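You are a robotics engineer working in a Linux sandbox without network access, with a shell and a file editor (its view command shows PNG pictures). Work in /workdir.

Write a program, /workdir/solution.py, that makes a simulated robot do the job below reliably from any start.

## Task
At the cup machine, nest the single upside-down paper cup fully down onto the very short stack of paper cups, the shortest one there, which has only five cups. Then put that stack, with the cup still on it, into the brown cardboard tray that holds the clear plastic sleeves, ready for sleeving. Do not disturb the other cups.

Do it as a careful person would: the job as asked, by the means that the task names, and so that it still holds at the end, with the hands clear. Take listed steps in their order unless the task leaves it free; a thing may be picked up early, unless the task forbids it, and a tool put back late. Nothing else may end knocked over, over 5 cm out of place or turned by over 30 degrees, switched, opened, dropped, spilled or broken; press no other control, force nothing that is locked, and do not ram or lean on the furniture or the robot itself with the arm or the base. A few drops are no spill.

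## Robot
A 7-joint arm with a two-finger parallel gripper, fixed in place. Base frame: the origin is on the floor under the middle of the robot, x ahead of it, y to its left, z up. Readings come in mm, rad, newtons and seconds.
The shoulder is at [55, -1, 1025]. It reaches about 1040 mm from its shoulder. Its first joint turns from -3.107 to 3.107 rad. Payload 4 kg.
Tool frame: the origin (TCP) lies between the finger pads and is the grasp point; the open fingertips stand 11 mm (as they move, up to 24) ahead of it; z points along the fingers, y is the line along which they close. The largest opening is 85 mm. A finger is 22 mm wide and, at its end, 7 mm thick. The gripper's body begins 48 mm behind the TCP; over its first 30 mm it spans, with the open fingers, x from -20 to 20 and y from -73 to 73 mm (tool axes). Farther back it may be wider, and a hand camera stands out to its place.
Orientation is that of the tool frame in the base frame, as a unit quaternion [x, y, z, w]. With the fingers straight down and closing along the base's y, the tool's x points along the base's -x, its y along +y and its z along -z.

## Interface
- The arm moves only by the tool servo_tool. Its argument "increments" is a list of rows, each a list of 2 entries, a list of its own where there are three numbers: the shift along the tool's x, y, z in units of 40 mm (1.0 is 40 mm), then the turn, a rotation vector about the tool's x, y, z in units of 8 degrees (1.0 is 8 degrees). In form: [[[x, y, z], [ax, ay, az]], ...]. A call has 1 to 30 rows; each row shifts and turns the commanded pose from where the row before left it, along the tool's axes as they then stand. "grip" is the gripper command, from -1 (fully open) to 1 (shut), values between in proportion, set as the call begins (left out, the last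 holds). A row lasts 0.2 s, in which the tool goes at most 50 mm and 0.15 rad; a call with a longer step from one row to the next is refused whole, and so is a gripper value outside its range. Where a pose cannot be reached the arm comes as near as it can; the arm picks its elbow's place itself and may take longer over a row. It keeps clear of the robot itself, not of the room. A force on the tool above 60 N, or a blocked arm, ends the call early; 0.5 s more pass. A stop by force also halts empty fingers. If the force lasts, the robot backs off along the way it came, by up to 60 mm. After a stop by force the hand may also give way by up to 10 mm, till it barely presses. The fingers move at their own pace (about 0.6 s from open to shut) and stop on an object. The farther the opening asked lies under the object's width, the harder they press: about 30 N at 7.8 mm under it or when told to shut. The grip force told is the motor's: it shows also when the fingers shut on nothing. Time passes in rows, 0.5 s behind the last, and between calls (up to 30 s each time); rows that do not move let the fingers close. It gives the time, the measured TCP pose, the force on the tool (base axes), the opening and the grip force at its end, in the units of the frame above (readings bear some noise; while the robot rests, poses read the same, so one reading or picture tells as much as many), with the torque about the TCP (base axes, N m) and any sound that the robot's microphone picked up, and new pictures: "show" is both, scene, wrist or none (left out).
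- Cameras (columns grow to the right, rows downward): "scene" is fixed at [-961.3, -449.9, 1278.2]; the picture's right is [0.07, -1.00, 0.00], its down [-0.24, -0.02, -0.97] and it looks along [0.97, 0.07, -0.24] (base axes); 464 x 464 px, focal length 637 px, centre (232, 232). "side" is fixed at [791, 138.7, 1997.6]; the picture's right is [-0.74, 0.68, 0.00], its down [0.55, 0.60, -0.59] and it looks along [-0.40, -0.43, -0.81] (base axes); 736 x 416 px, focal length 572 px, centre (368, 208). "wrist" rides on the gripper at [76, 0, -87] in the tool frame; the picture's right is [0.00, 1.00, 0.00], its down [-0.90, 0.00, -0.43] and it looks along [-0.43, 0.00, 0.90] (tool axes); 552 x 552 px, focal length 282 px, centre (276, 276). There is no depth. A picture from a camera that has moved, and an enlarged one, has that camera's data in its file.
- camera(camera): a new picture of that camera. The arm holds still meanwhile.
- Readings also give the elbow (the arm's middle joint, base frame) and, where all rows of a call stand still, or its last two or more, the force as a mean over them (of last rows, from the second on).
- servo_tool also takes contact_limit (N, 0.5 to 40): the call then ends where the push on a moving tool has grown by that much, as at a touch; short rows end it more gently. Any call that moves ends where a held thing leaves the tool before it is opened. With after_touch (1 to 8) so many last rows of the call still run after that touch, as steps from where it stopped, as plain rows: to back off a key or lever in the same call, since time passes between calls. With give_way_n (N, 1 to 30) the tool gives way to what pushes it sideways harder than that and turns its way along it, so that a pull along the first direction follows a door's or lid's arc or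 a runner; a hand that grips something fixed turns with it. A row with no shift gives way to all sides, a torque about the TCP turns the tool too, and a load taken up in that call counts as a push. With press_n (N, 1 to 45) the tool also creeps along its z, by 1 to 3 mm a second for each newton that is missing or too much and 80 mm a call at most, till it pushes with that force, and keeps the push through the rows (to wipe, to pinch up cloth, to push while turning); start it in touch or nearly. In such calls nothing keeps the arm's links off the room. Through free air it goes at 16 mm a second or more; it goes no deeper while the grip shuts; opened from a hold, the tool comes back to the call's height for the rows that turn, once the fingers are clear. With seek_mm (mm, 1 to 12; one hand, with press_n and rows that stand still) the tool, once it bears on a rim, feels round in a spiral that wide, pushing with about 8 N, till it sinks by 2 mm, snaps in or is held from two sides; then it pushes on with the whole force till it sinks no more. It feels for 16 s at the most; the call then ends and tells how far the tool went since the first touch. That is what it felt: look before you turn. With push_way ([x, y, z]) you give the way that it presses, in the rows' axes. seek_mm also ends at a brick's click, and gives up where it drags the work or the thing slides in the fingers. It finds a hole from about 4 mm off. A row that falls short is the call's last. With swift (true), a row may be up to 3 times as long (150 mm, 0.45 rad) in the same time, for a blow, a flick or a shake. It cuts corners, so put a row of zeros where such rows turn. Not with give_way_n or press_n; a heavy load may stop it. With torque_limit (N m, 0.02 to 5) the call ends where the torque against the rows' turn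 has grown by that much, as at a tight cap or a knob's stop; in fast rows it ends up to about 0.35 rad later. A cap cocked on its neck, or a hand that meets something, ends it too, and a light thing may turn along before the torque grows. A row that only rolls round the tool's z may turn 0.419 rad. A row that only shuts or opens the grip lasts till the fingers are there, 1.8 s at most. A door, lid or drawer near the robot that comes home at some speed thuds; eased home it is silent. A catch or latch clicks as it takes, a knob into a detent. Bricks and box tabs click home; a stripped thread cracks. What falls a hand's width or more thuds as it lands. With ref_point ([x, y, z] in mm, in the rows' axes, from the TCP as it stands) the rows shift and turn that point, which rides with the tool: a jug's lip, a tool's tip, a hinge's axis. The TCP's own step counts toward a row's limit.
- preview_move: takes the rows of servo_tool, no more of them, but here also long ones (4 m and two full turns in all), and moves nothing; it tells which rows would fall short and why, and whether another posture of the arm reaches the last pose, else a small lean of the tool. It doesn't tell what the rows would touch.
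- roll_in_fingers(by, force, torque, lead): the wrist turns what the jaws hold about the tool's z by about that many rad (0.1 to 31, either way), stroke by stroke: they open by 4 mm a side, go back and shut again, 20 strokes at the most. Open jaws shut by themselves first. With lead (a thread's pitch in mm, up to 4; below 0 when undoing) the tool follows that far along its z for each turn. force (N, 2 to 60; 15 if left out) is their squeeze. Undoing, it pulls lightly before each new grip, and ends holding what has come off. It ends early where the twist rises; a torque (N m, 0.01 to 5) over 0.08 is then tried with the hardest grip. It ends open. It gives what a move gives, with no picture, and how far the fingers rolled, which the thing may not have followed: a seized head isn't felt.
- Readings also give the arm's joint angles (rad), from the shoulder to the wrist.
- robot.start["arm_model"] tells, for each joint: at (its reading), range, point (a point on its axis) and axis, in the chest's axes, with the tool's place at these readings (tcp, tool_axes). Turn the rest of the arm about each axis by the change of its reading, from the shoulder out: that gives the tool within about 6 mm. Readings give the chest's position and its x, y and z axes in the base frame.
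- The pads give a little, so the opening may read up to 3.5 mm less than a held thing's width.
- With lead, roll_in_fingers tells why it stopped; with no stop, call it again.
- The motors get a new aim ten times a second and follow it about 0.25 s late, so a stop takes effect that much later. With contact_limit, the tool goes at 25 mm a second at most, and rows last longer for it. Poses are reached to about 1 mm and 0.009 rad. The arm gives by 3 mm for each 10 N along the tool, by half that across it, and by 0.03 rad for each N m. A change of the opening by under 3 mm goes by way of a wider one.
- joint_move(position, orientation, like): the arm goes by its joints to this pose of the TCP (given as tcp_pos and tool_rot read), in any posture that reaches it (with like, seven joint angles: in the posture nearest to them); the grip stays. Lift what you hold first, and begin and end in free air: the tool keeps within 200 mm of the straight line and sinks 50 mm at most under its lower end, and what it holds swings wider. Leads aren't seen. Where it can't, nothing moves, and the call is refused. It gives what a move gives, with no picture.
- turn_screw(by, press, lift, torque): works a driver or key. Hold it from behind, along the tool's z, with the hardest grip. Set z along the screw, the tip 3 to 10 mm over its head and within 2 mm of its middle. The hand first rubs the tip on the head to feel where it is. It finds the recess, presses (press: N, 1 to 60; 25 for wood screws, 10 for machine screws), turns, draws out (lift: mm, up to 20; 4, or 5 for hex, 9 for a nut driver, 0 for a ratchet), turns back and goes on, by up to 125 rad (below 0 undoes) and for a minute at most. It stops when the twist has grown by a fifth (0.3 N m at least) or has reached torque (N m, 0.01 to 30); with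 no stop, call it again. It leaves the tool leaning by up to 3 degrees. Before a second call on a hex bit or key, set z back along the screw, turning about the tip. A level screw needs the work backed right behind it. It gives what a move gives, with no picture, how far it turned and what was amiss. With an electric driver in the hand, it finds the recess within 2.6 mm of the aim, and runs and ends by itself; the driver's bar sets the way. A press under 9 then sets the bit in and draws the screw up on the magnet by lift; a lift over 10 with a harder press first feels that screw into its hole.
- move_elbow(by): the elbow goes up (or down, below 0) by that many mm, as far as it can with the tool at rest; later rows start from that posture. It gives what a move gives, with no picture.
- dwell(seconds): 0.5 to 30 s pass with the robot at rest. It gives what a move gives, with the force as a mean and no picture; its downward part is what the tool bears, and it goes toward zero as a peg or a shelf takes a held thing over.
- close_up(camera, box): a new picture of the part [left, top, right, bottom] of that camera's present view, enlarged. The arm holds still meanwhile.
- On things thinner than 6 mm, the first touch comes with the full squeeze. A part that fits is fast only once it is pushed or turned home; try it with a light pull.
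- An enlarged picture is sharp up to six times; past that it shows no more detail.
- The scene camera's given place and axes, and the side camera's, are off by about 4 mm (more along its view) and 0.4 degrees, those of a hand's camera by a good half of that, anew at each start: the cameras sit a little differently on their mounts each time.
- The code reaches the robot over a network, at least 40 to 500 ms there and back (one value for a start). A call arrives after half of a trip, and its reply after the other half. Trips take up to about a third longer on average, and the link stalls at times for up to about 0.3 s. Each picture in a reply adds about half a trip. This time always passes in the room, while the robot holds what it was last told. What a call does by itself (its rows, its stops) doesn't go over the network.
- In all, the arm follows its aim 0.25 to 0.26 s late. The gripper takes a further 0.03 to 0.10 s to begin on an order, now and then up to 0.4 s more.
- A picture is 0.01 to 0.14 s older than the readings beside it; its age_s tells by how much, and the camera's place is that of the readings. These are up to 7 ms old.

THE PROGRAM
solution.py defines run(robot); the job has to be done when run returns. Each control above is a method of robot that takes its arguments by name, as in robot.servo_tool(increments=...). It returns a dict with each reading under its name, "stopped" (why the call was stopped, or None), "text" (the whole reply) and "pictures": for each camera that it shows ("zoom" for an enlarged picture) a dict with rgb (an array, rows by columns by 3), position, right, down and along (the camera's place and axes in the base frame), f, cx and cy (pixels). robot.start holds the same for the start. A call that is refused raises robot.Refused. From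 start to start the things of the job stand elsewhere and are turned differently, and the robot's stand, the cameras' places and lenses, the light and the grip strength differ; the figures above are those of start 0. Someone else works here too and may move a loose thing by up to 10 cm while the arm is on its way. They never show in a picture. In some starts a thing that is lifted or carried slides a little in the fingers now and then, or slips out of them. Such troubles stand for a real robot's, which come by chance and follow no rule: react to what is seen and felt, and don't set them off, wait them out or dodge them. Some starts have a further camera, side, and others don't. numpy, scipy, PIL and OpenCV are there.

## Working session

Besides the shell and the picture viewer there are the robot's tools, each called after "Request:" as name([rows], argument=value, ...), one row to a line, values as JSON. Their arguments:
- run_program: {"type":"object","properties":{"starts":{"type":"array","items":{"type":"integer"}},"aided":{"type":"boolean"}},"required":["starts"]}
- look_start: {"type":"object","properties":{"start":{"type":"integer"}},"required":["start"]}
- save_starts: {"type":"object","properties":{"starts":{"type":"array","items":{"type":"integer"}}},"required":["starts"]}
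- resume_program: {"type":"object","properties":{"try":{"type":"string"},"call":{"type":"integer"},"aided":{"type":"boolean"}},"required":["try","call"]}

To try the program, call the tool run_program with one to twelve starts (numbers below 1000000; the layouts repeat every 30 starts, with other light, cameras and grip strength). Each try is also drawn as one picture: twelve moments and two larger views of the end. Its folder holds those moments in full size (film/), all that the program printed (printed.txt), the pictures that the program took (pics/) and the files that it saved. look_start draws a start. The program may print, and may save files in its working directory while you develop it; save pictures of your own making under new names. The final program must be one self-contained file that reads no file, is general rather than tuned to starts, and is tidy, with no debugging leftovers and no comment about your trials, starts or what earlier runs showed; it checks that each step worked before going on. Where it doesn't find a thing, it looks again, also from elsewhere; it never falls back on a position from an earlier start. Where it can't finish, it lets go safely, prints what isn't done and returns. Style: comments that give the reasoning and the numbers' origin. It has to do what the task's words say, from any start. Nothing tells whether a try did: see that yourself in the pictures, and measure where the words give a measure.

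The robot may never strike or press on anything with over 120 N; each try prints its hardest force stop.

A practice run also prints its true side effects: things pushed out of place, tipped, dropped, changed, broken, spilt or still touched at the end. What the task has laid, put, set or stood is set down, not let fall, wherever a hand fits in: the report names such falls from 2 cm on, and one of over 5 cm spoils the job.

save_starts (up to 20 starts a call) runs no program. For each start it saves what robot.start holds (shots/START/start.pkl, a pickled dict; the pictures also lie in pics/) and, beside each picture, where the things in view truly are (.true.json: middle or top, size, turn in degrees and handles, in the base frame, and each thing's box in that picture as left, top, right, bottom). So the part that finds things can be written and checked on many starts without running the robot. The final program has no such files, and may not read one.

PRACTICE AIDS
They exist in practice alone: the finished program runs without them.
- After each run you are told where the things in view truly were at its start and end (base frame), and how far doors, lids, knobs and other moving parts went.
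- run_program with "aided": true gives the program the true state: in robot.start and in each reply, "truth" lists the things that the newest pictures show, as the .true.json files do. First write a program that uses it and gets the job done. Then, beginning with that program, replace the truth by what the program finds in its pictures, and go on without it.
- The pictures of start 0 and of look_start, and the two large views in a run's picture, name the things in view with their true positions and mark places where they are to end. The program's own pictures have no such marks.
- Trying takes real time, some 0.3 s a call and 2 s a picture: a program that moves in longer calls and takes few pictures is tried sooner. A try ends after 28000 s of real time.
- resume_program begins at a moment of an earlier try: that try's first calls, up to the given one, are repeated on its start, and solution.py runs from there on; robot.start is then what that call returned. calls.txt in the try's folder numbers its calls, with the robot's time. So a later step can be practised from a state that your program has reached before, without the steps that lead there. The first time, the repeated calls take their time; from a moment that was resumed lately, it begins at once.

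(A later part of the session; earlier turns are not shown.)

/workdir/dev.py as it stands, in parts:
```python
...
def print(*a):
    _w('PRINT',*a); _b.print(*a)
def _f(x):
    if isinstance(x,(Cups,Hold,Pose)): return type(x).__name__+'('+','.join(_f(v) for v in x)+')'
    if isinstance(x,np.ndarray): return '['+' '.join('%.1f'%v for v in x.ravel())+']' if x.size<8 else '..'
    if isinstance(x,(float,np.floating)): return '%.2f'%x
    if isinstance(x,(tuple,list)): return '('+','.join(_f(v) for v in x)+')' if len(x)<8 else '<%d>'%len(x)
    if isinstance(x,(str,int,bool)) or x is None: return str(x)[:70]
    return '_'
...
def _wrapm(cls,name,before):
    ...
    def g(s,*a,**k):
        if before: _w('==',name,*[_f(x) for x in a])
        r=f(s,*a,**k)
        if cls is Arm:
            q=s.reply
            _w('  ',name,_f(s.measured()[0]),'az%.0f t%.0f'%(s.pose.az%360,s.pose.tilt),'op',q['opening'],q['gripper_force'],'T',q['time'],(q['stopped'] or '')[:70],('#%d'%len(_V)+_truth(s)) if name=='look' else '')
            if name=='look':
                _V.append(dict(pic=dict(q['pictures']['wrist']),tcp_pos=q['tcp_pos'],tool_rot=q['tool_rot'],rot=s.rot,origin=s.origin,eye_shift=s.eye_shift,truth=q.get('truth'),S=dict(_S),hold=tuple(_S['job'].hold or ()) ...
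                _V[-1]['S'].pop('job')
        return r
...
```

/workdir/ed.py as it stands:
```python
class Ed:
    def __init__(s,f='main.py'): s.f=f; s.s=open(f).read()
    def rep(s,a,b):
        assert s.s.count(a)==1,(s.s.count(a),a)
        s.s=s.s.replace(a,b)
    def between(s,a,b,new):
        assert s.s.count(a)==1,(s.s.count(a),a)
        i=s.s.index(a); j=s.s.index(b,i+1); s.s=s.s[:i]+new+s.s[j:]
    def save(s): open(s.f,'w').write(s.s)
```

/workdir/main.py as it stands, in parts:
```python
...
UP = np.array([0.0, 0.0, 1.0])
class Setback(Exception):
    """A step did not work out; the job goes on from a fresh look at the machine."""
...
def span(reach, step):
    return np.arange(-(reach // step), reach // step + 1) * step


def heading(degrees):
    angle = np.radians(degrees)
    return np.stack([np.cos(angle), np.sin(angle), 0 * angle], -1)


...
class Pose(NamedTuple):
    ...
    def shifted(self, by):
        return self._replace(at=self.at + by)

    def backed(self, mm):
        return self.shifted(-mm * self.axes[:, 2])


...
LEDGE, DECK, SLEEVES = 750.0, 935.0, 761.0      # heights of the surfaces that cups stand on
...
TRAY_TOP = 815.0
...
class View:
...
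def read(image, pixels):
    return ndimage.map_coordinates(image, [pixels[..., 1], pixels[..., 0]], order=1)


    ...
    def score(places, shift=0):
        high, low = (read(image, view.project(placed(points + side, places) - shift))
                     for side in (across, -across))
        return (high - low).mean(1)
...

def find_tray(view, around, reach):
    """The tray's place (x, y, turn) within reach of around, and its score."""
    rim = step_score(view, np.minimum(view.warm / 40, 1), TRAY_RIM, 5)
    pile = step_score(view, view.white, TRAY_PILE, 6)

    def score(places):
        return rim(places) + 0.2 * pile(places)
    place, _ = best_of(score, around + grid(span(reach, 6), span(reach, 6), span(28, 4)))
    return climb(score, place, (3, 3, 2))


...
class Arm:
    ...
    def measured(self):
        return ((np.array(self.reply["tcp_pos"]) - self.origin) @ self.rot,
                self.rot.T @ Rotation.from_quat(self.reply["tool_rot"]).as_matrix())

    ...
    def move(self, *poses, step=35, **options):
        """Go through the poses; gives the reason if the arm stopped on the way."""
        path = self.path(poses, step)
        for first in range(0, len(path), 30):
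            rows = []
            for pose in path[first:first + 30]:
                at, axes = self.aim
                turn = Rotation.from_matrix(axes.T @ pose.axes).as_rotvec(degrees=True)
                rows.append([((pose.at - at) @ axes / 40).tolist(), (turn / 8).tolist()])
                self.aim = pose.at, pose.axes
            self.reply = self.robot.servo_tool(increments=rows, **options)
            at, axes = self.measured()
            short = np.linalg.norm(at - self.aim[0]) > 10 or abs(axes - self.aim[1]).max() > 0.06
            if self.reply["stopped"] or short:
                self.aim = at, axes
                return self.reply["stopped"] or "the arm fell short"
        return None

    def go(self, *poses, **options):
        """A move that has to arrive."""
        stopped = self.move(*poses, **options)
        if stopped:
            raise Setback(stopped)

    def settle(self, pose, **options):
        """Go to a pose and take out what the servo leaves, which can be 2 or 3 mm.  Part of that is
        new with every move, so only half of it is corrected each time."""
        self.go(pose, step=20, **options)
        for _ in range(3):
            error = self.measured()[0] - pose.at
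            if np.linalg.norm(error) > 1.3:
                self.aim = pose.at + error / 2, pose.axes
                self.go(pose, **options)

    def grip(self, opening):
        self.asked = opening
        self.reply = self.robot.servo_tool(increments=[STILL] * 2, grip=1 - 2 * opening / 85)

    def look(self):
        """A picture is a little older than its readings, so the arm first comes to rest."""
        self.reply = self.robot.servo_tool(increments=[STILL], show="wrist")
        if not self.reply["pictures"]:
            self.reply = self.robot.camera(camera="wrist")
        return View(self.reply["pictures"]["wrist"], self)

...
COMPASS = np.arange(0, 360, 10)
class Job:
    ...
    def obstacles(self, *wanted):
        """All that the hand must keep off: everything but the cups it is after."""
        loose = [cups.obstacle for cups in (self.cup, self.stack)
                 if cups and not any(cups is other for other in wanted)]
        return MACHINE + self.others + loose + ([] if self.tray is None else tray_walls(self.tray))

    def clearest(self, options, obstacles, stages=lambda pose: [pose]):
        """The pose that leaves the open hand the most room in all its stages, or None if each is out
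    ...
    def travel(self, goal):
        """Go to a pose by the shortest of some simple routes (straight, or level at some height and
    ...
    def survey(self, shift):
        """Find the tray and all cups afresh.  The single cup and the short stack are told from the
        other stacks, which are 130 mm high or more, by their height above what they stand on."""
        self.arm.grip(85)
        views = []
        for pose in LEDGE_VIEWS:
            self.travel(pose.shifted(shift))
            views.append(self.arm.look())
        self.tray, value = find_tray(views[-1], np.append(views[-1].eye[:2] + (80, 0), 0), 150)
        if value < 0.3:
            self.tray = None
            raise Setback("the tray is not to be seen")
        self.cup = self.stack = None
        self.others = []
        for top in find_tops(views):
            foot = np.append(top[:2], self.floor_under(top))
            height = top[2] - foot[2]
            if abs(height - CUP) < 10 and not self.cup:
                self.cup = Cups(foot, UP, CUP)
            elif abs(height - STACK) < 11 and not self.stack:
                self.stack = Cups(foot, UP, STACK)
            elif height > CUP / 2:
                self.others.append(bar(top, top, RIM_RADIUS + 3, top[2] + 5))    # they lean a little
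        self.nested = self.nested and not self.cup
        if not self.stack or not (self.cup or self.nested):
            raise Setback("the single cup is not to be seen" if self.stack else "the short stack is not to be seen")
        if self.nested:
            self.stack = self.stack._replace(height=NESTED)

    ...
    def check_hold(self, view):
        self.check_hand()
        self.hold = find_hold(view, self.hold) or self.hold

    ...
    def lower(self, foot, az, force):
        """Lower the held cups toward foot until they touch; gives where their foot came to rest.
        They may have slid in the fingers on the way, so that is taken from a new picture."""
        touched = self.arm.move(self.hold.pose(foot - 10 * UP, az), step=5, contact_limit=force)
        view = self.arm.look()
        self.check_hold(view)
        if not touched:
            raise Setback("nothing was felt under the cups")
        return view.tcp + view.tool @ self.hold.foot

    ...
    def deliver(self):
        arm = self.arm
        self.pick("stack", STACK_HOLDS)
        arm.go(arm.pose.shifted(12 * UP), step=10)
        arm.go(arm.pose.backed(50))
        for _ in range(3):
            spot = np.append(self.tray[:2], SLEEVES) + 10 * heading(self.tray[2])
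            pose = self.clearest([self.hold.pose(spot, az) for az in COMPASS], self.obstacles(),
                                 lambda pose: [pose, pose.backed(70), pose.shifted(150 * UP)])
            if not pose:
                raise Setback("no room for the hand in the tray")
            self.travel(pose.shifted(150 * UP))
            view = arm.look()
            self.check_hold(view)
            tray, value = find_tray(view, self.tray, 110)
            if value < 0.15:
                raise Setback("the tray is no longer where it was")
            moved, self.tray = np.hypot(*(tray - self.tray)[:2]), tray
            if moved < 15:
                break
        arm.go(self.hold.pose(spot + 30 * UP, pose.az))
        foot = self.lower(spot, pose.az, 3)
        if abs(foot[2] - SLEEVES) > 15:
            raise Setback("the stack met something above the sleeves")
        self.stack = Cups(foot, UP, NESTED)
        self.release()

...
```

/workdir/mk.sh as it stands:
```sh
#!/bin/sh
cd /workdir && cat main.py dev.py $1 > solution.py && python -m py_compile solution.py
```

Request:
resume_program(try="015_start46", call=75, aided=true)

```text
start 46: the program ran to its end; ended at 163 s after 4 calls; force stops 0; side effects: none; picture: runs/016_start46/film.png
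truly, at the start (base frame, mm): paper cup stack middle [669.0, 18.0, 970.0], turned 72.0 degrees; cardboard tray middle [524.0, -442.0, 784.0], turned -90.0 degrees; top cup middle [476.0, -68.0, 872.0], turned 106.0 degrees; top cup middle [478.0, -122.0, 876.0], turned -60.0 degrees; top cup middle [528.0, -153.0, 880.0], turned -90.0 degrees; paper cup stack middle [477.0, -66.0, 821.0], turned 106.0 degrees; top cup middle [571.0, -196.0, 918.0], turned -35.0 degrees; paper cup stack middle [479.0, -120.0, 823.0], turned -60.0 degrees; top cup middle [627.0, -164.0, 939.0], turned 60.0 degrees; top cup middle [579.0, -144.0, 880.0], turned 180.0 degrees; top cup middle [491.0, -224.0, 859.0], turned 179.0 degrees; top cup middle [676.0, -146.0, 977.0], turned -123.0 degrees; paper cup stack middle [529.0, -152.0, 825.0], turned -90.0 degrees; paper cup stack middle [572.0, -197.0, 865.0], turned -35.0 degrees; paper cup stack middle [627.0, -165.0, 886.0], turned 60.0 degrees; paper cup stack middle [676.0, -146.0, 924.0], turned -123.0 degrees
truly, at the end (base frame, mm): paper cup stack middle [525.0, 203.0, 785.0], turned 129.0 degrees; cardboard tray middle [524.0, -442.0, 784.0], turned -90.0 degrees; cup shell stack middle [697.0, -408.0, 1180.0], turned -90.0 degrees; main switch middle [454.0, -650.0, 1310.0], turned to 90.0 degrees (shut 0.0, open 90.0); top cup middle [642.0, -309.0, 968.0], turned 164.0 degrees; top cup middle [512.0, -271.0, 859.0], turned -141.0 degrees; top cup middle [571.0, -196.0, 918.0], turned -35.0 degrees; top cup middle [491.0, -224.0, 859.0], turned 179.0 degrees; top cup middle [691.0, -291.0, 989.0], turned 133.0 degrees; paper cup stack middle [642.0, -309.0, 916.0], turned 164.0 degrees; heater switch middle [454.0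, -650.0, 1395.0], turned to 0.0 degrees (shut 0.0, open 60.0); paper cup stack middle [512.0, -272.0, 815.0], turned -141.0 degrees; paper cup stack middle [691.0, -291.0, 937.0], turned 133.0 degrees; top cup middle [528.0, -153.0, 880.0], turned -90.0 degrees; green start button middle [458.0, -722.0, 1310.0], slid to -0.0 (shut 0.0, open 4.0); top cup middle [627.0, -164.0, 939.0], turned 60.0 degrees
truly, parts that move: deck start button slides from 0 (shut) to 3 (open) mm: -0 at the start, -0 to -0 on the way, -0 at the end; main switch turns from 0 (shut) to 90 (open) degrees: 90 at the start, 90 to 90 on the way, 90 at the end; heater switch turns from 0 (shut) to 60 (open) degrees: 0 at the start, 0 to 0 on the way, 0 at the end; green start button slides from 0 (shut) to 4 (open) mm: -0 at the start, -0 to -0 on the way, -0 at the end; red stop button slides from 0 (shut) to 4 (open) mm: -0 at the start, -0 to -0 on the way, -0 at the end; mould carousel turns from 0 (shut) to 360 (open) degrees: 0 at the start, 0 to 0 on the way, 0 at the end
[1.597, -1.232, 0.588, 1.34, -1.772, -2.049, 3.065] [76.0, -396.2, 1167.3] [394.9, -372.6, 1167.0] time: 149.4
tcp_pos: [394.9, -372.6, 1167.0]
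tool_rot: [0.966, 0.001, 0.257, -0.001]
contact_force: [0.8, -0.1, -0.2]
moment: [-0.02, -0.03, 0.02]
opening: 85.1
gripper_force: 0.1
joint angles: [1.597, -1.232, 0.588, 1.34, -1.772, -2.049, 3.065]
elbow: [76.0, -396.2, 1167.3]
out of reach, approached
[-1.436, 0.271, -0.44, 1.312, -0.335, 1.312, 1.072] 160.6 [69.5, -111.0, 1431.5]
[-1.436, 0.271, -0.44, 1.312, -0.335, 1.312, 1.072] 161.4 [69.5, -111.0, 1431.5]
[-1.436, 0.271, -0.44, 1.312, -0.335, 1.312, 1.072] 162.2 [69.5, -111.0, 1431.5]
[-1.436, 0.271, -0.44, 1.312, -0.335, 1.312, 1.072] [69.5, -111.0, 1431.5]
```

```bash
cd /workdir
python - <<'E'
from ed import Ed
e=Ed()
e.between('''            at, axes = self.measured()
            short =''','    def go(self','''            at, axes = self.measured()
            slant = Rotation.from_matrix(axes @ self.aim[1].T).as_rotvec()
            if self.reply["stopped"] or np.linalg.norm(at - self.aim[0]) > 12 or np.linalg.norm(slant) > 0.07:
                self.aim = at, axes
                return self.reply["stopped"] or "the arm fell short"
            # Part of what the servo leaves is lasting and part is new with every move, so half of
            # it is taken into the next one.
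            self.aim = (self.aim[0] + at) / 2, Rotation.from_rotvec(slant / 2).as_matrix() @ self.aim[1]
        return None

''')
e.between('    def settle(self','    def grip(self','''    def settle(self, pose, **options):
        """Go to a pose and take out what the servo leaves, which can be 2 or 3 mm."""
        for _ in range(4):
            self.go(pose, step=20, **options)
            if np.linalg.norm(self.measured()[0] - pose.at) < 1.3:
                break

''')
e.rep("foot - 10 * UP, az), step=5","foot - 20 * UP, az), step=5")
e.between('''        for _ in range(3):
            spot =''','''        if abs(foot[2] - SLEEVES) > 15''','''        spot = np.append(self.tray[:2], SLEEVES) + 10 * heading(self.tray[2])
        pose = self.clearest([self.hold.pose(spot, az) for az in COMPASS], self.obstacles(),
                             lambda pose: [pose, pose.backed(70), pose.shifted(150 * UP)])
        if not pose:
            raise Setback("no room for the hand in the tray")
        self.travel(pose.shifted(150 * UP))
        view = arm.look()
        self.check_hold(view)
        # The hand hides most of the tray here: enough shows to confirm its place, not to search for it.
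        if find_tray(view, self.tray, 6, 0)[1] < 0.12:
            raise Setback("the tray is no longer where it was")
        arm.settle(self.hold.pose(np.append(spot[:2], TRAY_TOP + 15), pose.az))
        foot = self.lower(spot, pose.az, 3)
''')
e.rep('''def find_tray(view, around, reach):
    """The tray's place (x, y, turn) within reach of around, and its score."""''','''def find_tray(view, around, reach, swing):
    """The tray's place (x, y, turn) within reach and swing of around, and its score."""''')
e.rep("span(reach, 6), span(28, 4))","span(reach, 6), span(swing, 4))")
e.rep("(80, 0), 0), 150)","(80, 0), 0), 150, 28)")
e.save()
e=Ed('dev.py')
e.rep("'T',q['time'],","'T',q['time'],('q '+' '.join('%.1f'%v for v in q['joint angles'])+' e'+_f(((np.array(q['elbow'])-s.origin)@s.rot).round())) if name in('move','unwind') else '',")
e.save()
E
./mk.sh
```

```text
(no output)
```

Request:
run_program(starts=[44,46,55,56,57,58,59,60], aided=true)

```text
start 44: the program ran to its end; ended at 152 s after 76 calls; force stops 0; side effects: none; picture: runs/017_start44/film.png
truly, at the start (base frame, mm): paper cup stack middle [465.0, -446.0, 970.0], turned -130.0 degrees; cardboard tray middle [58.0, -683.0, 784.0], turned -135.0 degrees; top cup middle [189.0, -505.0, 859.0], turned 134.0 degrees; top cup middle [171.0, -554.0, 859.0], turned 174.0 degrees; top cup middle [252.0, -424.0, 876.0], turned -105.0 degrees
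truly, at the end (base frame, mm): paper cup stack middle [58.0, -700.0, 797.0], turned -119.0 degrees; cardboard tray middle [58.0, -683.0, 784.0], turned -135.0 degrees; cup shell stack middle [204.0, -781.0, 1180.0], turned -135.0 degrees; top cup middle [236.0, -672.0, 968.0], turned 119.0 degrees; top cup middle [171.0, -554.0, 859.0], turned 174.0 degrees; paper cup stack middle [235.0, -672.0, 916.0], turned 119.0 degrees; top cup middle [189.0, -505.0, 859.0], turned 134.0 degrees; top cup middle [283.0, -694.0, 989.0], turned 88.0 degrees; top cup middle [265.0, -543.0, 918.0], turned -80.0 degrees; top cup middle [58.0, -700.0, 812.0], turned 75.0 degrees; paper cup stack middle [170.0, -554.0, 815.0], turned 174.0 degrees; paper cup stack middle [283.0, -694.0, 937.0], turned 88.0 degrees; paper cup stack middle [176.0, -647.0, 821.0], turned -57.0 degrees; paper cup stack middle [198.0, -600.0, 819.0], turned 55.0 degrees; paper cup stack middle [189.0, -505.0, 815.0], turned 134.0 degrees; top cup middle [265.0, -481.0, 880.0], turned -135.0 degrees
truly, parts that move: deck stop button slides from 0 (shut) to 3 (open) mm: -0 at the start, -0 to -0 on the way, -0 at the end; deck start button slides from 0 (shut) to 3 (open) mm: -0 at the start, -0 to -0 on the way, -0 at the end
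Done: the cup is nested on the short stack, and the stack stands in the tray.

start 46: the program ran to its end; ended at 145 s after 70 calls; force stops 0; side effects: none; picture: runs/017_start46/film.png
truly, at the start (base frame, mm): paper cup stack middle [669.0, 18.0, 970.0], turned 72.0 degrees; cardboard tray middle [524.0, -442.0, 784.0], turned -90.0 degrees; top cup middle [476.0, -68.0, 872.0], turned 106.0 degrees; top cup middle [478.0, -122.0, 876.0], turned -60.0 degrees; top cup middle [528.0, -153.0, 880.0], turned -90.0 degrees; paper cup stack middle [477.0, -66.0, 821.0], turned 106.0 degrees; top cup middle [571.0, -196.0, 918.0], turned -35.0 degrees; paper cup stack middle [479.0, -120.0, 823.0], turned -60.0 degrees; top cup middle [627.0, -164.0, 939.0], turned 60.0 degrees; top cup middle [579.0, -144.0, 880.0], turned 180.0 degrees; top cup middle [491.0, -224.0, 859.0], turned 179.0 degrees; top cup middle [676.0, -146.0, 977.0], turned -123.0 degrees; paper cup stack middle [529.0, -152.0, 825.0], turned -90.0 degrees; paper cup stack middle [572.0, -197.0, 865.0], turned -35.0 degrees; paper cup stack middle [627.0, -165.0, 886.0], turned 60.0 degrees; paper cup stack middle [676.0, -146.0, 924.0], turned -123.0 degrees
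truly, at the end (base frame, mm): paper cup stack middle [536.0, -451.0, 797.0], turned 82.0 degrees; cardboard tray middle [524.0, -442.0, 784.0], turned -90.0 degrees; main switch middle [454.0, -650.0, 1310.0], turned to 90.0 degrees (shut 0.0, open 90.0); cup shell stack middle [697.0, -408.0, 1180.0], turned -90.0 degrees; top cup middle [642.0, -309.0, 968.0], turned 164.0 degrees; heater switch middle [454.0, -650.0, 1395.0], turned to 0.0 degrees (shut 0.0, open 60.0); top cup middle [512.0, -271.0, 859.0], turned -141.0 degrees; green start button middle [458.0, -722.0, 1310.0], slid to -0.0 (shut 0.0, open 4.0); top cup middle [491.0, -224.0, 859.0], turned 179.0 degrees; paper cup stack middle [642.0, -309.0, 916.0], turned 164.0 degrees; top cup middle [691.0, -291.0, 989.0], turned 133.0 degrees; top cup middle [571.0, -196.0, 918.0], turned -35.0 degrees; top cup middle [536.0, -451.0, 812.0], turned 104.0 degrees; paper cup stack middle [512.0, -272.0, 815.0], turned -141.0 degrees; paper cup stack middle [691.0, -291.0, 937.0], turned 133.0 degrees; paper cup stack middle [582.0, -333.0, 821.0], turned -12.0 degrees
truly, parts that move: deck start button slides from 0 (shut) to 3 (open) mm: -0 at the start, -0 to -0 on the way, -0 at the end; deck stop button slides from 0 (shut) to 3 (open) mm: -0 at the start, -0 to -0 on the way, -0 at the end; main switch turns from 0 (shut) to 90 (open) degrees: 90 at the start, 90 to 90 on the way, 90 at the end; heater switch turns from 0 (shut) to 60 (open) degrees: 0 at the start, 0 to 0 on the way, 0 at the end; green start button slides from 0 (shut) to 4 (open) mm: -0 at the start, -0 to -0 on the way, -0 at the end; red stop button slides from 0 (shut) to 4 (open) mm: -0 at the start, -0 to -0 on the way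, -0 at the end
Done: the cup is nested on the short stack, and the stack stands in the tray.

start 55: the program ran to its end; ended at 142 s after 73 calls; force stops 0; side effects: none; picture: runs/017_start55/film.png
truly, at the start (base frame, mm): paper cup stack middle [518.0, -395.0, 970.0], turned 27.0 degrees; cardboard tray middle [93.0, -648.0, 784.0], turned -135.0 degrees; top cup middle [674.0, -123.0, 947.0], turned 85.0 degrees; paper cup stack middle [674.0, -123.0, 895.0], turned 85.0 degrees; top cup middle [716.0, -5.0, 956.0], turned -106.0 degrees; top cup middle [622.0, 78.0, 876.0], turned -160.0 degrees; top cup middle [541.0, 145.0, 876.0], turned 66.0 degrees; paper cup stack middle [717.0, -5.0, 903.0], turned -106.0 degrees; counted cup stack middle [622.0, 78.0, 823.0], turned -160.0 degrees; paper cup stack middle [674.0, -122.0, 809.0], turned 85.0 degrees; top cup middle [467.0, -255.0, 775.0], turned -135.0 degrees; top cup middle [324.0, -349.0, 872.0], turned 61.0 degrees; counted cup stack middle [541.0, 145.0, 823.0], turned 66.0 degrees; top cup middle [467.0, 212.0, 876.0], turned -135.0 degrees; paper cup stack middle [717.0, -4.0, 813.0], turned -106.0 degrees; paper cup stack middle [326.0, -349.0, 821.0], turned 61.0 degrees
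truly, at the end (base frame, mm): paper cup stack middle [92.0, -661.0, 797.0], turned 35.0 degrees; cardboard tray middle [93.0, -648.0, 784.0], turned -135.0 degrees; cup shell stack middle [240.0, -746.0, 1180.0], turned -135.0 degrees; top cup middle [271.0, -637.0, 968.0], turned 119.0 degrees; top cup middle [206.0, -518.0, 859.0], turned 174.0 degrees; top cup middle [224.0, -470.0, 859.0], turned 134.0 degrees; paper cup stack middle [271.0, -637.0, 916.0], turned 119.0 degrees; top cup middle [318.0, -659.0, 989.0], turned 88.0 degrees; top cup middle [301.0, -507.0, 918.0], turned -80.0 degrees; top cup middle [92.0, -661.0, 812.0], turned 53.0 degrees; paper cup stack middle [205.0, -519.0, 815.0], turned 174.0 degrees; paper cup stack middle [318.0, -659.0, 937.0], turned 88.0 degrees; paper cup stack middle [211.0, -611.0, 821.0], turned -57.0 degrees; paper cup stack middle [224.0, -470.0, 815.0], turned 134.0 degrees; paper cup stack middle [233.0, -564.0, 819.0], turned 55.0 degrees; top cup middle [301.0, -446.0, 880.0], turned -135.0 degrees
truly, parts that move: deck start button slides from 0 (shut) to 3 (open) mm: -0 at the start, -0 to -0 on the way, -0 at the end; deck stop button slides from 0 (shut) to 3 (open) mm: -0 at the start, -0 to -0 on the way, -0 at the end
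Done: the cup is nested on the short stack, and the stack stands in the tray.

start 56: the program ran to its end; ended at 139 s after 69 calls; force stops 0; side effects: none; picture: runs/017_start56/film.png
truly, at the start (base frame, mm): paper cup stack middle [553.0, -377.0, 970.0], turned -40.0 degrees; cardboard tray middle [128.0, -612.0, 784.0], turned -135.0 degrees; top cup middle [359.0, -314.0, 872.0], turned 61.0 degrees; top cup middle [323.0, -353.0, 876.0], turned -105.0 degrees; paper cup stack middle [361.0, -314.0, 821.0], turned 61.0 degrees; top cup middle [709.0, -87.0, 947.0], turned 85.0 degrees; top cup middle [336.0, -410.0, 880.0], turned -135.0 degrees; deck start button middle [580.0, -434.0, 955.0], slid to -0.0 (shut 0.0, open 3.0); top cup middle [502.0, -219.0, 775.0], turned -135.0 degrees; paper cup stack middle [325.0, -353.0, 823.0], turned -105.0 degrees; top cup middle [379.0, -440.0, 880.0], turned 135.0 degrees; top cup middle [398.0, -488.0, 939.0], turned 15.0 degrees; top cup middle [445.0, -510.0, 977.0], turned -168.0 degrees; paper cup stack middle [710.0, -87.0, 895.0], turned 85.0 degrees; top cup middle [336.0, -472.0, 918.0], turned -80.0 degrees; paper cup stack middle [424.0, -412.0, 817.0], turned 8.0 degrees
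truly, at the end (base frame, mm): paper cup stack middle [134.0, -631.0, 797.0], turned -29.0 degrees; cardboard tray middle [128.0, -612.0, 784.0], turned -135.0 degrees; main switch middle [-68.0, -710.0, 1310.0], turned to 90.0 degrees (shut 0.0, open 90.0); cup shell stack middle [275.0, -711.0, 1180.0], turned -135.0 degrees; top cup middle [306.0, -601.0, 968.0], turned 119.0 degrees; heater switch middle [-67.0, -710.0, 1395.0], turned to 0.0 degrees (shut 0.0, open 60.0); top cup middle [242.0, -483.0, 859.0], turned 174.0 degrees; green start button middle [-116.0, -764.0, 1310.0], slid to -0.0 (shut 0.0, open 4.0); top cup middle [259.0, -434.0, 859.0], turned 134.0 degrees; paper cup stack middle [306.0, -601.0, 916.0], turned 119.0 degrees; top cup middle [336.0, -472.0, 918.0], turned -80.0 degrees; top cup middle [354.0, -623.0, 989.0], turned 88.0 degrees; top cup middle [134.0, -631.0, 812.0], turned 77.0 degrees; paper cup stack middle [241.0, -483.0, 815.0], turned 174.0 degrees; paper cup stack middle [354.0, -623.0, 937.0], turned 88.0 degrees; paper cup stack middle [247.0, -576.0, 821.0], turned -57.0 degrees
truly, parts that move: deck start button slides from 0 (shut) to 3 (open) mm: -0 at the start, -0 to -0 on the way, -0 at the end; deck stop button slides from 0 (shut) to 3 (open) mm: -0 at the start, -0 to -0 on the way, -0 at the end; main switch turns from 0 (shut) to 90 (open) degrees: 90 at the start, 90 to 90 on the way, 90 at the end; heater switch turns from 0 (shut) to 60 (open) degrees: 0 at the start, 0 to 0 on the way, 0 at the end; green start button slides from 0 (shut) to 4 (open) mm: -0 at the start, -0 to -0 on the way, -0 at the end; red stop button slides from 0 (shut) to 4 (open) mm: -0 at the start, -0 to -0 on the way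, -0 at the end
Done: the cup is nested on the short stack, and the stack stands in the tray.

start 57: the program ran to its end; ended at 174 s after 71 calls; force stops 0; side effects: none; picture: runs/017_start57/film.png
truly, at the start (base frame, mm): paper cup stack middle [482.0, -359.0, 970.0], turned 27.0 degrees; cardboard tray middle [58.0, -612.0, 784.0], turned -135.0 degrees; top cup middle [252.0, -353.0, 876.0], turned -105.0 degrees; top cup middle [265.0, -472.0, 918.0], turned -80.0 degrees; top cup middle [289.0, -314.0, 872.0], turned 61.0 degrees; top cup middle [327.0, -488.0, 939.0], turned 15.0 degrees; top cup middle [265.0, -410.0, 880.0], turned -135.0 degrees; top cup middle [375.0, -510.0, 977.0], turned -168.0 degrees; top cup middle [308.0, -440.0, 880.0], turned 135.0 degrees; top cup middle [189.0, -434.0, 859.0], turned 134.0 degrees; top cup middle [379.0, -562.0, 993.0], turned 92.0 degrees; paper cup stack middle [265.0, -473.0, 865.0], turned -80.0 degrees; top cup middle [236.0, -601.0, 968.0], turned 119.0 degrees; paper cup stack middle [375.0, -510.0, 924.0], turned -168.0 degrees; paper cup stack middle [328.0, -489.0, 886.0], turned 15.0 degrees; paper cup stack middle [254.0, -353.0, 823.0], turned -105.0 degrees
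truly, at the end (base frame, mm): paper cup stack middle [57.0, -627.0, 797.0], turned 34.0 degrees; cardboard tray middle [58.0, -612.0, 784.0], turned -135.0 degrees; cup shell stack middle [204.0, -711.0, 1180.0], turned -135.0 degrees; top cup middle [236.0, -601.0, 968.0], turned 119.0 degrees; top cup middle [171.0, -483.0, 859.0], turned 174.0 degrees; top cup middle [189.0, -434.0, 859.0], turned 134.0 degrees; paper cup stack middle [236.0, -601.0, 916.0], turned 119.0 degrees; top cup middle [283.0, -623.0, 989.0], turned 88.0 degrees; top cup middle [265.0, -472.0, 918.0], turned -80.0 degrees; top cup middle [57.0, -628.0, 812.0], turned 52.0 degrees; paper cup stack middle [170.0, -483.0, 815.0], turned 174.0 degrees; paper cup stack middle [283.0, -623.0, 937.0], turned 88.0 degrees; paper cup stack middle [176.0, -576.0, 821.0], turned -57.0 degrees; paper cup stack middle [189.0, -434.0, 815.0], turned 134.0 degrees; paper cup stack middle [198.0, -529.0, 819.0], turned 55.0 degrees; top cup middle [265.0, -410.0, 880.0], turned -135.0 degrees
truly, parts that move: deck start button slides from 0 (shut) to 3 (open) mm: -0 at the start, -0 to -0 on the way, -0 at the end; deck stop button slides from 0 (shut) to 3 (open) mm: -0 at the start, -0 to -0 on the way, -0 at the end
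Done: the cup is nested on the short stack, and the stack stands in the tray.

start 58: the program ran to its end; ended at 177 s after 78 calls; force stops 0; side effects: none; picture: runs/017_start58/film.png
truly, at the start (base frame, mm): paper cup stack middle [482.0, -359.0, 970.0], turned 27.0 degrees; cardboard tray middle [58.0, -612.0, 784.0], turned -135.0 degrees; top cup middle [639.0, -87.0, 947.0], turned 85.0 degrees; top cup middle [289.0, -314.0, 872.0], turned 61.0 degrees; paper cup stack middle [639.0, -87.0, 895.0], turned 85.0 degrees; top cup middle [252.0, -353.0, 876.0], turned -105.0 degrees; paper cup stack middle [291.0, -314.0, 821.0], turned 61.0 degrees; top cup middle [431.0, -219.0, 775.0], turned -135.0 degrees; top cup middle [681.0, 31.0, 956.0], turned -106.0 degrees; deck start button middle [509.0, -434.0, 955.0], slid to -0.0 (shut 0.0, open 3.0); top cup middle [265.0, -410.0, 880.0], turned -135.0 degrees; paper cup stack middle [254.0, -353.0, 823.0], turned -105.0 degrees; top cup middle [587.0, 113.0, 876.0], turned -160.0 degrees; top cup middle [308.0, -440.0, 880.0], turned 135.0 degrees; top cup middle [506.0, 180.0, 876.0], turned 66.0 degrees; paper cup stack middle [681.0, 31.0, 903.0], turned -106.0 degrees
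truly, at the end (base frame, mm): paper cup stack middle [65.0, -635.0, 797.0], turned 35.0 degrees; cardboard tray middle [58.0, -612.0, 784.0], turned -135.0 degrees; cup shell stack middle [204.0, -711.0, 1180.0], turned -135.0 degrees; top cup middle [236.0, -601.0, 968.0], turned 119.0 degrees; top cup middle [171.0, -483.0, 859.0], turned 174.0 degrees; paper cup stack middle [236.0, -601.0, 916.0], turned 119.0 degrees; top cup middle [189.0, -434.0, 859.0], turned 134.0 degrees; top cup middle [283.0, -623.0, 989.0], turned 88.0 degrees; top cup middle [265.0, -472.0, 918.0], turned -80.0 degrees; top cup middle [65.0, -635.0, 812.0], turned 45.0 degrees; paper cup stack middle [170.0, -483.0, 815.0], turned 174.0 degrees; paper cup stack middle [283.0, -623.0, 937.0], turned 88.0 degrees; paper cup stack middle [176.0, -576.0, 821.0], turned -57.0 degrees; paper cup stack middle [198.0, -529.0, 819.0], turned 55.0 degrees; paper cup stack middle [189.0, -434.0, 815.0], turned 134.0 degrees; top cup middle [265.0, -410.0, 880.0], turned -135.0 degrees
truly, parts that move: deck start button slides from 0 (shut) to 3 (open) mm: -0 at the start, -0 to -0 on the way, -0 at the end; deck stop button slides from 0 (shut) to 3 (open) mm: -0 at the start, -0 to -0 on the way, -0 at the end
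Done: the cup is nested on the short stack, and the stack stands in the tray.

start 59: the program ran to its end; ended at 172 s after 70 calls; force stops 0; side effects: none; picture: runs/017_start59/film.png
truly, at the start (base frame, mm): paper cup stack middle [482.0, -359.0, 970.0], turned 27.0 degrees; cardboard tray middle [58.0, -612.0, 784.0], turned -135.0 degrees; top cup middle [189.0, -434.0, 859.0], turned 134.0 degrees; top cup middle [171.0, -483.0, 859.0], turned 174.0 degrees; top cup middle [265.0, -472.0, 918.0], turned -80.0 degrees; top cup middle [252.0, -353.0, 876.0], turned -105.0 degrees; top cup middle [265.0, -410.0, 880.0], turned -135.0 degrees; top cup middle [236.0, -601.0, 968.0], turned 119.0 degrees; paper cup stack middle [189.0, -434.0, 815.0], turned 134.0 degrees; paper cup stack middle [170.0, -483.0, 815.0], turned 174.0 degrees; paper cup stack middle [265.0, -473.0, 865.0], turned -80.0 degrees; top cup middle [289.0, -314.0, 872.0], turned 61.0 degrees; top cup middle [327.0, -488.0, 939.0], turned 15.0 degrees; paper cup stack middle [236.0, -601.0, 916.0], turned 119.0 degrees; paper cup stack middle [254.0, -353.0, 823.0], turned -105.0 degrees; top cup middle [308.0, -440.0, 880.0], turned 135.0 degrees
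truly, at the end (base frame, mm): paper cup stack middle [59.0, -629.0, 797.0], turned 34.0 degrees; cardboard tray middle [58.0, -612.0, 784.0], turned -135.0 degrees; main switch middle [-139.0, -710.0, 1310.0], turned to 90.0 degrees (shut 0.0, open 90.0); cup shell stack middle [204.0, -711.0, 1180.0], turned -135.0 degrees; top cup middle [236.0, -601.0, 968.0], turned 119.0 degrees; heater switch middle [-138.0, -710.0, 1395.0], turned to 0.0 degrees (shut 0.0, open 60.0); top cup middle [171.0, -483.0, 859.0], turned 174.0 degrees; green start button middle [-186.0, -764.0, 1310.0], slid to -0.0 (shut 0.0, open 4.0); paper cup stack middle [236.0, -601.0, 916.0], turned 119.0 degrees; top cup middle [189.0, -434.0, 859.0], turned 134.0 degrees; top cup middle [283.0, -623.0, 989.0], turned 88.0 degrees; top cup middle [265.0, -472.0, 918.0], turned -80.0 degrees; top cup middle [59.0, -629.0, 812.0], turned 54.0 degrees; paper cup stack middle [170.0, -483.0, 815.0], turned 174.0 degrees; paper cup stack middle [283.0, -623.0, 937.0], turned 88.0 degrees; red stop button middle [-219.0, -796.0, 1310.0], slid to -0.0 (shut 0.0, open 4.0)
truly, parts that move: deck start button slides from 0 (shut) to 3 (open) mm: -0 at the start, -0 to -0 on the way, -0 at the end; deck stop button slides from 0 (shut) to 3 (open) mm: -0 at the start, -0 to -0 on the way, -0 at the end; main switch turns from 0 (shut) to 90 (open) degrees: 90 at the start, 90 to 90 on the way, 90 at the end; heater switch turns from 0 (shut) to 60 (open) degrees: 0 at the start, 0 to 0 on the way, 0 at the end; green start button slides from 0 (shut) to 4 (open) mm: -0 at the start, -0 to -0 on the way, -0 at the end; red stop button slides from 0 (shut) to 4 (open) mm: -0 at the start, -0 to -0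 on the way, -0 at the end
Done: the cup is nested on the short stack, and the stack stands in the tray.

start 60: the program ran to its end; ended at 163 s after 71 calls; force stops 0; side effects: none; picture: runs/017_start60/film.png
truly, at the start (base frame, mm): paper cup stack middle [569.0, -389.0, 970.0], turned 37.0 degrees; cardboard tray middle [128.0, -612.0, 784.0], turned -135.0 degrees; top cup middle [359.0, -314.0, 872.0], turned 61.0 degrees; top cup middle [709.0, -87.0, 947.0], turned 85.0 degrees; top cup middle [323.0, -353.0, 876.0], turned -105.0 degrees; top cup middle [576.0, 180.0, 876.0], turned 66.0 degrees; paper cup stack middle [710.0, -87.0, 895.0], turned 85.0 degrees; paper cup stack middle [361.0, -314.0, 821.0], turned 61.0 degrees; top cup middle [502.0, 248.0, 876.0], turned -135.0 degrees; top cup middle [752.0, 31.0, 956.0], turned -106.0 degrees
truly, at the end (base frame, mm): paper cup stack middle [130.0, -629.0, 797.0], turned 47.0 degrees; cardboard tray middle [128.0, -612.0, 784.0], turned -135.0 degrees; cup shell stack middle [275.0, -711.0, 1180.0], turned -135.0 degrees; top cup middle [306.0, -601.0, 968.0], turned 119.0 degrees; heater switch middle [-67.0, -710.0, 1395.0], turned to 0.0 degrees (shut 0.0, open 60.0); top cup middle [242.0, -483.0, 859.0], turned 174.0 degrees; top cup middle [259.0, -434.0, 859.0], turned 134.0 degrees; paper cup stack middle [306.0, -601.0, 916.0], turned 119.0 degrees; top cup middle [354.0, -623.0, 989.0], turned 88.0 degrees; top cup middle [336.0, -472.0, 918.0], turned -80.0 degrees; top cup middle [130.0, -629.0, 812.0], turned 70.0 degrees; paper cup stack middle [241.0, -483.0, 815.0], turned 174.0 degrees; paper cup stack middle [354.0, -623.0, 937.0], turned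 88.0 degrees; paper cup stack middle [247.0, -576.0, 821.0], turned -57.0 degrees; paper cup stack middle [259.0, -434.0, 815.0], turned 134.0 degrees; paper cup stack middle [269.0, -529.0, 819.0], turned 55.0 degrees
truly, parts that move: deck stop button slides from 0 (shut) to 3 (open) mm: -0 at the start, -0 to -0 on the way, -0 at the end; deck start button slides from 0 (shut) to 3 (open) mm: -0 at the start, -0 to -0 on the way, -0 at the end; main switch turns from 0 (shut) to 90 (open) degrees: 90 at the start, 90 to 90 on the way, 90 at the end; heater switch turns from 0 (shut) to 60 (open) degrees: 0 at the start, 0 to 0 on the way, 0 at the end; green start button slides from 0 (shut) to 4 (open) mm: -0 at the start, -0 to -0 on the way, -0 at the end; red stop button slides from 0 (shut) to 4 (open) mm: -0 at the start, -0 to -0 on the way, -0 at the end
Done: the cup is nested on the short stack, and the stack stands in the tray.
```

```bash
cd /workdir; for s in 46 57; do echo "## $s"; grep -E "^==|move|unwind" runs/017_start$s/log.txt | sed -E 's/ op [0-9.]+ [0-9.]+ T [0-9.]+//; s/stopped.*/STOP/' | cut -c1-110 | awk '{k=$2$3; if($1=="==" || $5!=p5 || $6!=p6 || ($3-p3)^2>900) print; p5=$5;p6=$6;p3=$3}'; done; python - <<'E'
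import glob,re,numpy as np
for f in sorted(glob.glob('runs/017*/log.txt')):
    Q=np.array([list(map(float,m.group(1).split()))+list(map(float,m.group(2).split())) for m in re.finditer(r' q ([-0-9. ]+) e\[(.*?)\]',open(f).read())])
    print(f[5:16],'max|q|',abs(Q[:,:7]).max(0),'elbow min z',Q[:,9].min(),'max x',Q[:,7].max(),'y',Q[:,8].min(),Q[:,8].max())
E
```

```text
## 46
== find_machine
   unwind [438.5 -32.5 1200.3] az175 t-45 q 0.6 -0.4 0.3 1.9 0.5 0.9 -0.5 e[-84.0 -99.0 1408.0]  
   move [437.8 -0.6 1200.0] az180 t-45 q 0.6 -0.4 0.3 1.9 0.4 0.9 -0.4 e[-81.0 -104.0 1407.0]  
   move [-161.0 330.3 1165.8] az180 t-30 q 0.7 0.1 -0.1 1.5 0.4 1.2 -0.9 e[-523.0 92.0 1443.0]  
   move [-120.2 218.4 1168.3] az240 t-30 q 0.2 0.1 0.2 1.5 -0.5 1.3 1.1 e[-515.0 64.0 1445.0]  
   move [-120.7 171.0 1165.9] az120 t-30 q 0.6 0.3 -0.1 1.3 0.5 1.6 -1.6 e[-454.0 119.0 1429.0]  
== survey [-0.0 0.0 0.0]
   move [-164.6 329.5 1166.5] az180 t-30 q 0.6 0.1 -0.3 1.5 0.5 1.2 -1.0 e[-512.0 82.0 1441.0]  
   move [-123.9 129.2 1166.9] az180 t-30 q 0.2 -0.1 0.0 1.7 0.1 1.0 -0.3 e[-583.0 46.0 1445.0]  
   move [-202.9 -57.4 1166.5] az180 t-30 q 0.1 -0.2 0.5 1.8 -0.1 1.1 0.4 e[-655.0 43.0 1433.0]  
   move [-140.8 -221.1 1166.2] az180 t-30 q -0.1 0.2 0.9 1.4 -0.6 1.3 1.1 e[-475.0 37.0 1435.0]  
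   move [-211.4 -368.3 1166.7] az180 t-30 q -0.6 0.4 0.9 1.2 -0.9 1.6 1.4 e[-416.0 -58.0 1404.0]  
== nest
== pick cup (Hold([13.0 0.0 35.7],20,50.00,45.50),Hold([-20.6 0.0 32.3],-40,50.00,45.50))
   move [-106.4 178.6 854.1] az260 t20 q 0.8 0.8 0.6 1.5 -0.1 1.1 1.2 e[-346.0 272.0 1320.0]  
   move [-7.1 78.2 1059.1] az85 t20 q 0.3 0.8 1.2 1.1 -1.0 1.8 -1.1 e[-276.0 146.0 1323.0]  
   move [48.9 76.6 1056.6] az85 t16 q 0.2 0.9 1.1 0.7 -1.1 1.9 -1.3 e[-238.0 123.0 1285.0]  
   move [48.2 73.7 1060.8] az85 t19 q 0.2 0.9 1.1 0.7 -1.1 1.9 -1.3 e[-238.0 109.0 1291.0]  
== lower [47.1 73.7 960.7] _ 6
   move [50.3 71.4 1001.5] az85 t19 q 0.2 0.9 1.1 0.9 -1.1 1.8 -1.2 e[-230.0 130.0 1277.0] STOP
== draw_forward
   move [29.2 82.3 1003.4] az85 t19 q 0.3 0.9 1.1 1.0 -1.1 1.8 -1.1 e[-246.0 146.0 1291.0]  
== release
   move [26.9 59.8 1069.4] az85 t19 q 0.2 0.8 1.0 0.8 -1.0 1.9 -1.2 e[-251.0 105.0 1308.0]  
== deliver
== pick stack (Hold([-14.8 0.0 24.7],-45,75.00,50),Hold([11.3 0.0 31.0],20,75.00,50))
   move [-30.0 82.7 1010.7] az180 t-45 q 0.5 0.2 0.5 2.1 -0.8 0.1 0.7 e[-485.0 89.0 1439.0]  
   move [-91.8 -397.9 943.5] az190 t-45 q -0.9 0.8 0.4 1.4 -1.2 1.2 1.9 e[-370.0 -173.0 1320.0]  
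   move [-92.9 -394.2 855.7] az190 t-46 q -0.9 0.9 0.4 1.5 -1.3 1.1 2.2 e[-361.0 -205.0 1285.0]  
== lower [-85.2 -395.7 761.0] _ 3
   move [-92.5 -397.0 789.3] az190 t-47 q -0.9 1.0 0.3 1.5 -1.4 1.0 2.3 e[-349.0 -233.0 1243.0] STOP
== release
   move [-144.6 -405.8 836.9] az190 t-47 q -1.0 0.9 0.4 1.5 -1.3 1.1 2.3 e[-381.0 -227.0 1276.0]  
== survey [-30.0 25.0 0.0]
   move [-192.0 356.3 1167.7] az180 t-30 q 0.3 0.2 -0.9 1.4 0.6 1.3 -1.2 e[-478.0 71.0 1437.0]  
   move [-152.7 156.1 1168.0] az180 t-30 q -0.2 -0.1 -0.5 1.7 0.1 1.1 -0.3 e[-606.0 60.0 1442.0]  
   move [-233.7 -34.5 1167.0] az180 t-30 q -0.3 -0.3 0.1 1.8 -0.2 1.1 0.5 e[-678.0 89.0 1428.0]  
   move [-171.1 -195.5 1166.1] az180 t-30 q -0.4 0.1 0.5 1.5 -0.4 1.2 1.0 e[-533.0 41.0 1444.0]  
   move [-239.4 -346.9 1166.7] az180 t-30 q -0.8 0.3 0.6 1.3 -0.7 1.5 1.4 e[-469.0 -39.0 1426.0]  
## 57
== find_machine
   unwind [299.6 -295.2 1200.3] az129 t-45 q -1.6 -0.4 -0.4 1.9 -0.5 0.9 0.5 e[60.0 172.0 1412.0]  
   move [440.2 2.1 1201.4] az180 t-45 q -1.4 -0.6 -0.6 1.9 -0.9 1.2 0.9 e[11.0 232.0 1373.0]  
   move [392.7 -185.8 1198.8] az151 t-45 q -1.7 -0.5 -0.5 1.9 -0.8 1.1 0.8 e[75.0 207.0 1391.0]  
   move [-161.1 328.1 1165.1] az180 t-30 q -2.1 -0.8 -1.1 1.5 -0.7 1.4 0.0 e[-610.0 332.0 1323.0]  
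   move [-122.6 219.8 1166.6] az240 t-30 q -2.7 -0.2 -1.7 1.6 -0.7 1.4 1.3 e[-513.0 132.0 1439.0]  
   move [-120.3 169.2 1166.9] az120 t-30 q -2.6 -0.9 -1.0 1.3 -0.7 1.7 -0.6 e[-452.0 388.0 1265.0]  
== survey [-0.0 0.0 0.0]
   move [-162.6 329.9 1166.7] az180 t-30 q -2.1 -0.8 -1.1 1.5 -0.8 1.4 0.0 e[-608.0 341.0 1318.0]  
   move [-121.9 132.1 1164.7] az180 t-30 q -2.2 -0.5 -1.0 1.7 -0.6 1.2 0.4 e[-563.0 254.0 1390.0]  
   move [-203.2 -61.1 1165.4] az180 t-30 q -2.1 -0.3 -0.5 1.8 -0.6 1.3 0.9 e[-562.0 177.0 1425.0]  
   move [-141.2 -221.5 1167.7] az180 t-30 q -2.1 0.1 -0.5 1.5 -0.3 1.2 0.9 e[-521.0 0.0 1443.0]  
   move [-212.2 -369.2 1164.7] az180 t-30 q -2.3 0.4 -0.5 1.2 -0.3 1.4 1.1 e[-527.0 -97.0 1418.0]  
== nest
== pick cup (Hold([13.0 0.0 35.7],20,50.00,45.50),Hold([-20.6 0.0 32.3],-40,50.00,45.50))
   move [-108.2 181.6 853.9] az260 t20 q -0.7 0.8 -0.6 1.6 0.7 1.3 0.4 e[-239.0 81.0 1328.0]  
   move [78.3 82.2 1058.4] az80 t20 q -0.9 0.7 -0.1 0.8 -0.3 1.6 -1.6 e[-253.0 4.0 1342.0]  
   move [22.9 91.6 1060.6] az80 t19 q -0.9 0.6 -0.1 1.1 -0.3 1.5 -1.6 e[-307.0 13.0 1377.0]  
== lower [22.9 93.7 960.2] _ 6
   move [23.2 91.5 1000.2] az80 t19 q -0.9 0.6 -0.1 1.2 -0.3 1.3 -1.6 e[-301.0 11.0 1370.0] STOP
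== draw_forward
   move [26.1 82.7 1002.1] az80 t19 q -1.0 0.6 -0.1 1.2 -0.3 1.3 -1.6 e[-296.0 5.0 1373.0]  
== release
   move [21.3 60.9 1067.6] az80 t19 q -1.0 0.6 -0.1 1.1 -0.3 1.5 -1.6 e[-306.0 -1.0 1379.0]  
== deliver
== pick stack (Hold([-14.8 0.0 24.7],-45,75.00,50),Hold([11.3 0.0 31.0],20,75.00,50))
   move [-31.2 84.1 1011.8] az180 t-45 q -0.5 0.1 0.2 2.2 0.9 0.1 -1.0 e[-480.0 58.0 1441.0]  
   move [-90.8 -395.6 941.2] az190 t-45 q -2.5 1.0 -1.1 1.4 0.3 0.7 1.0 e[-580.0 -306.0 1246.0]  
   move [-90.2 -396.8 872.1] az190 t-33 q -2.3 1.0 -0.9 1.4 0.3 0.7 0.9 e[-515.0 -301.0 1255.0]  
== lower [-85.9 -395.4 761.0] _ 3
   move [-92.6 -397.3 800.7] az190 t-33 q -2.3 1.1 -0.9 1.4 0.4 0.6 1.0 e[-514.0 -322.0 1219.0] STOP
== release
   move [-130.6 -401.5 859.4] az190 t-33 q -2.4 1.0 -0.9 1.5 0.3 0.7 1.0 e[-547.0 -302.0 1252.0]  
== survey [-30.0 25.0 0.0]
   move [-192.0 355.3 1167.0] az180 t-30 q -2.4 -0.1 -2.5 1.5 0.4 1.2 -1.0 e[-546.0 110.0 1440.0]  
   move [-151.8 157.4 1166.1] az180 t-30 q -2.5 0.2 -2.4 1.7 0.5 1.1 -0.7 e[-559.0 -29.0 1436.0]  
   move [-233.1 -36.4 1167.8] az180 t-30 q -2.7 0.7 -2.5 1.9 0.7 1.4 -0.5 e[-644.0 -196.0 1348.0]  
   move [-172.1 -195.4 1165.8] az180 t-30 q -2.6 0.9 -2.1 1.6 0.9 1.5 -0.2 e[-606.0 -251.0 1306.0]  
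   move [-242.1 -346.0 1168.0] az180 t-30 q -2.6 1.0 -2.1 1.3 0.9 1.7 0.2 e[-646.0 -283.0 1256.0]  
017_start44 max|q| [2.2 1.5 3.  2.1 1.  2.  1.5] elbow min z 1057.0 max x -87.0 y -315.0 303.0
017_start46 max|q| [1.  1.  1.2 2.1 1.4 1.9 2.3] elbow min z 1243.0 max x -81.0 y -233.0 278.0
017_start55 max|q| [1.7 1.  1.2 2.1 1.5 1.9 2.2] elbow min z 1231.0 max x -72.0 y -216.0 269.0
017_start56 max|q| [1.7 1.  1.2 2.1 1.6 2.  2.4] elbow min z 1255.0 max x -78.0 y -258.0 215.0
017_start57 max|q| [2.7 1.1 2.5 2.2 0.9 1.7 1.6] elbow min z 1219.0 max x 75.0 y -322.0 388.0
017_start58 max|q| [2.2 1.7 2.8 2.2 1.9 1.8 1.8] elbow min z 972.0 max x -80.0 y -356.0 126.0
017_start59 max|q| [2.7 1.2 2.5 2.2 1.  1.7 1.6] elbow min z 1168.0 max x 76.0 y -341.0 396.0
017_start60 max|q| [1.6 1.  1.3 2.1 1.6 2.  2.3] elbow min z 1249.0 max x -80.0 y -244.0 240.0
```

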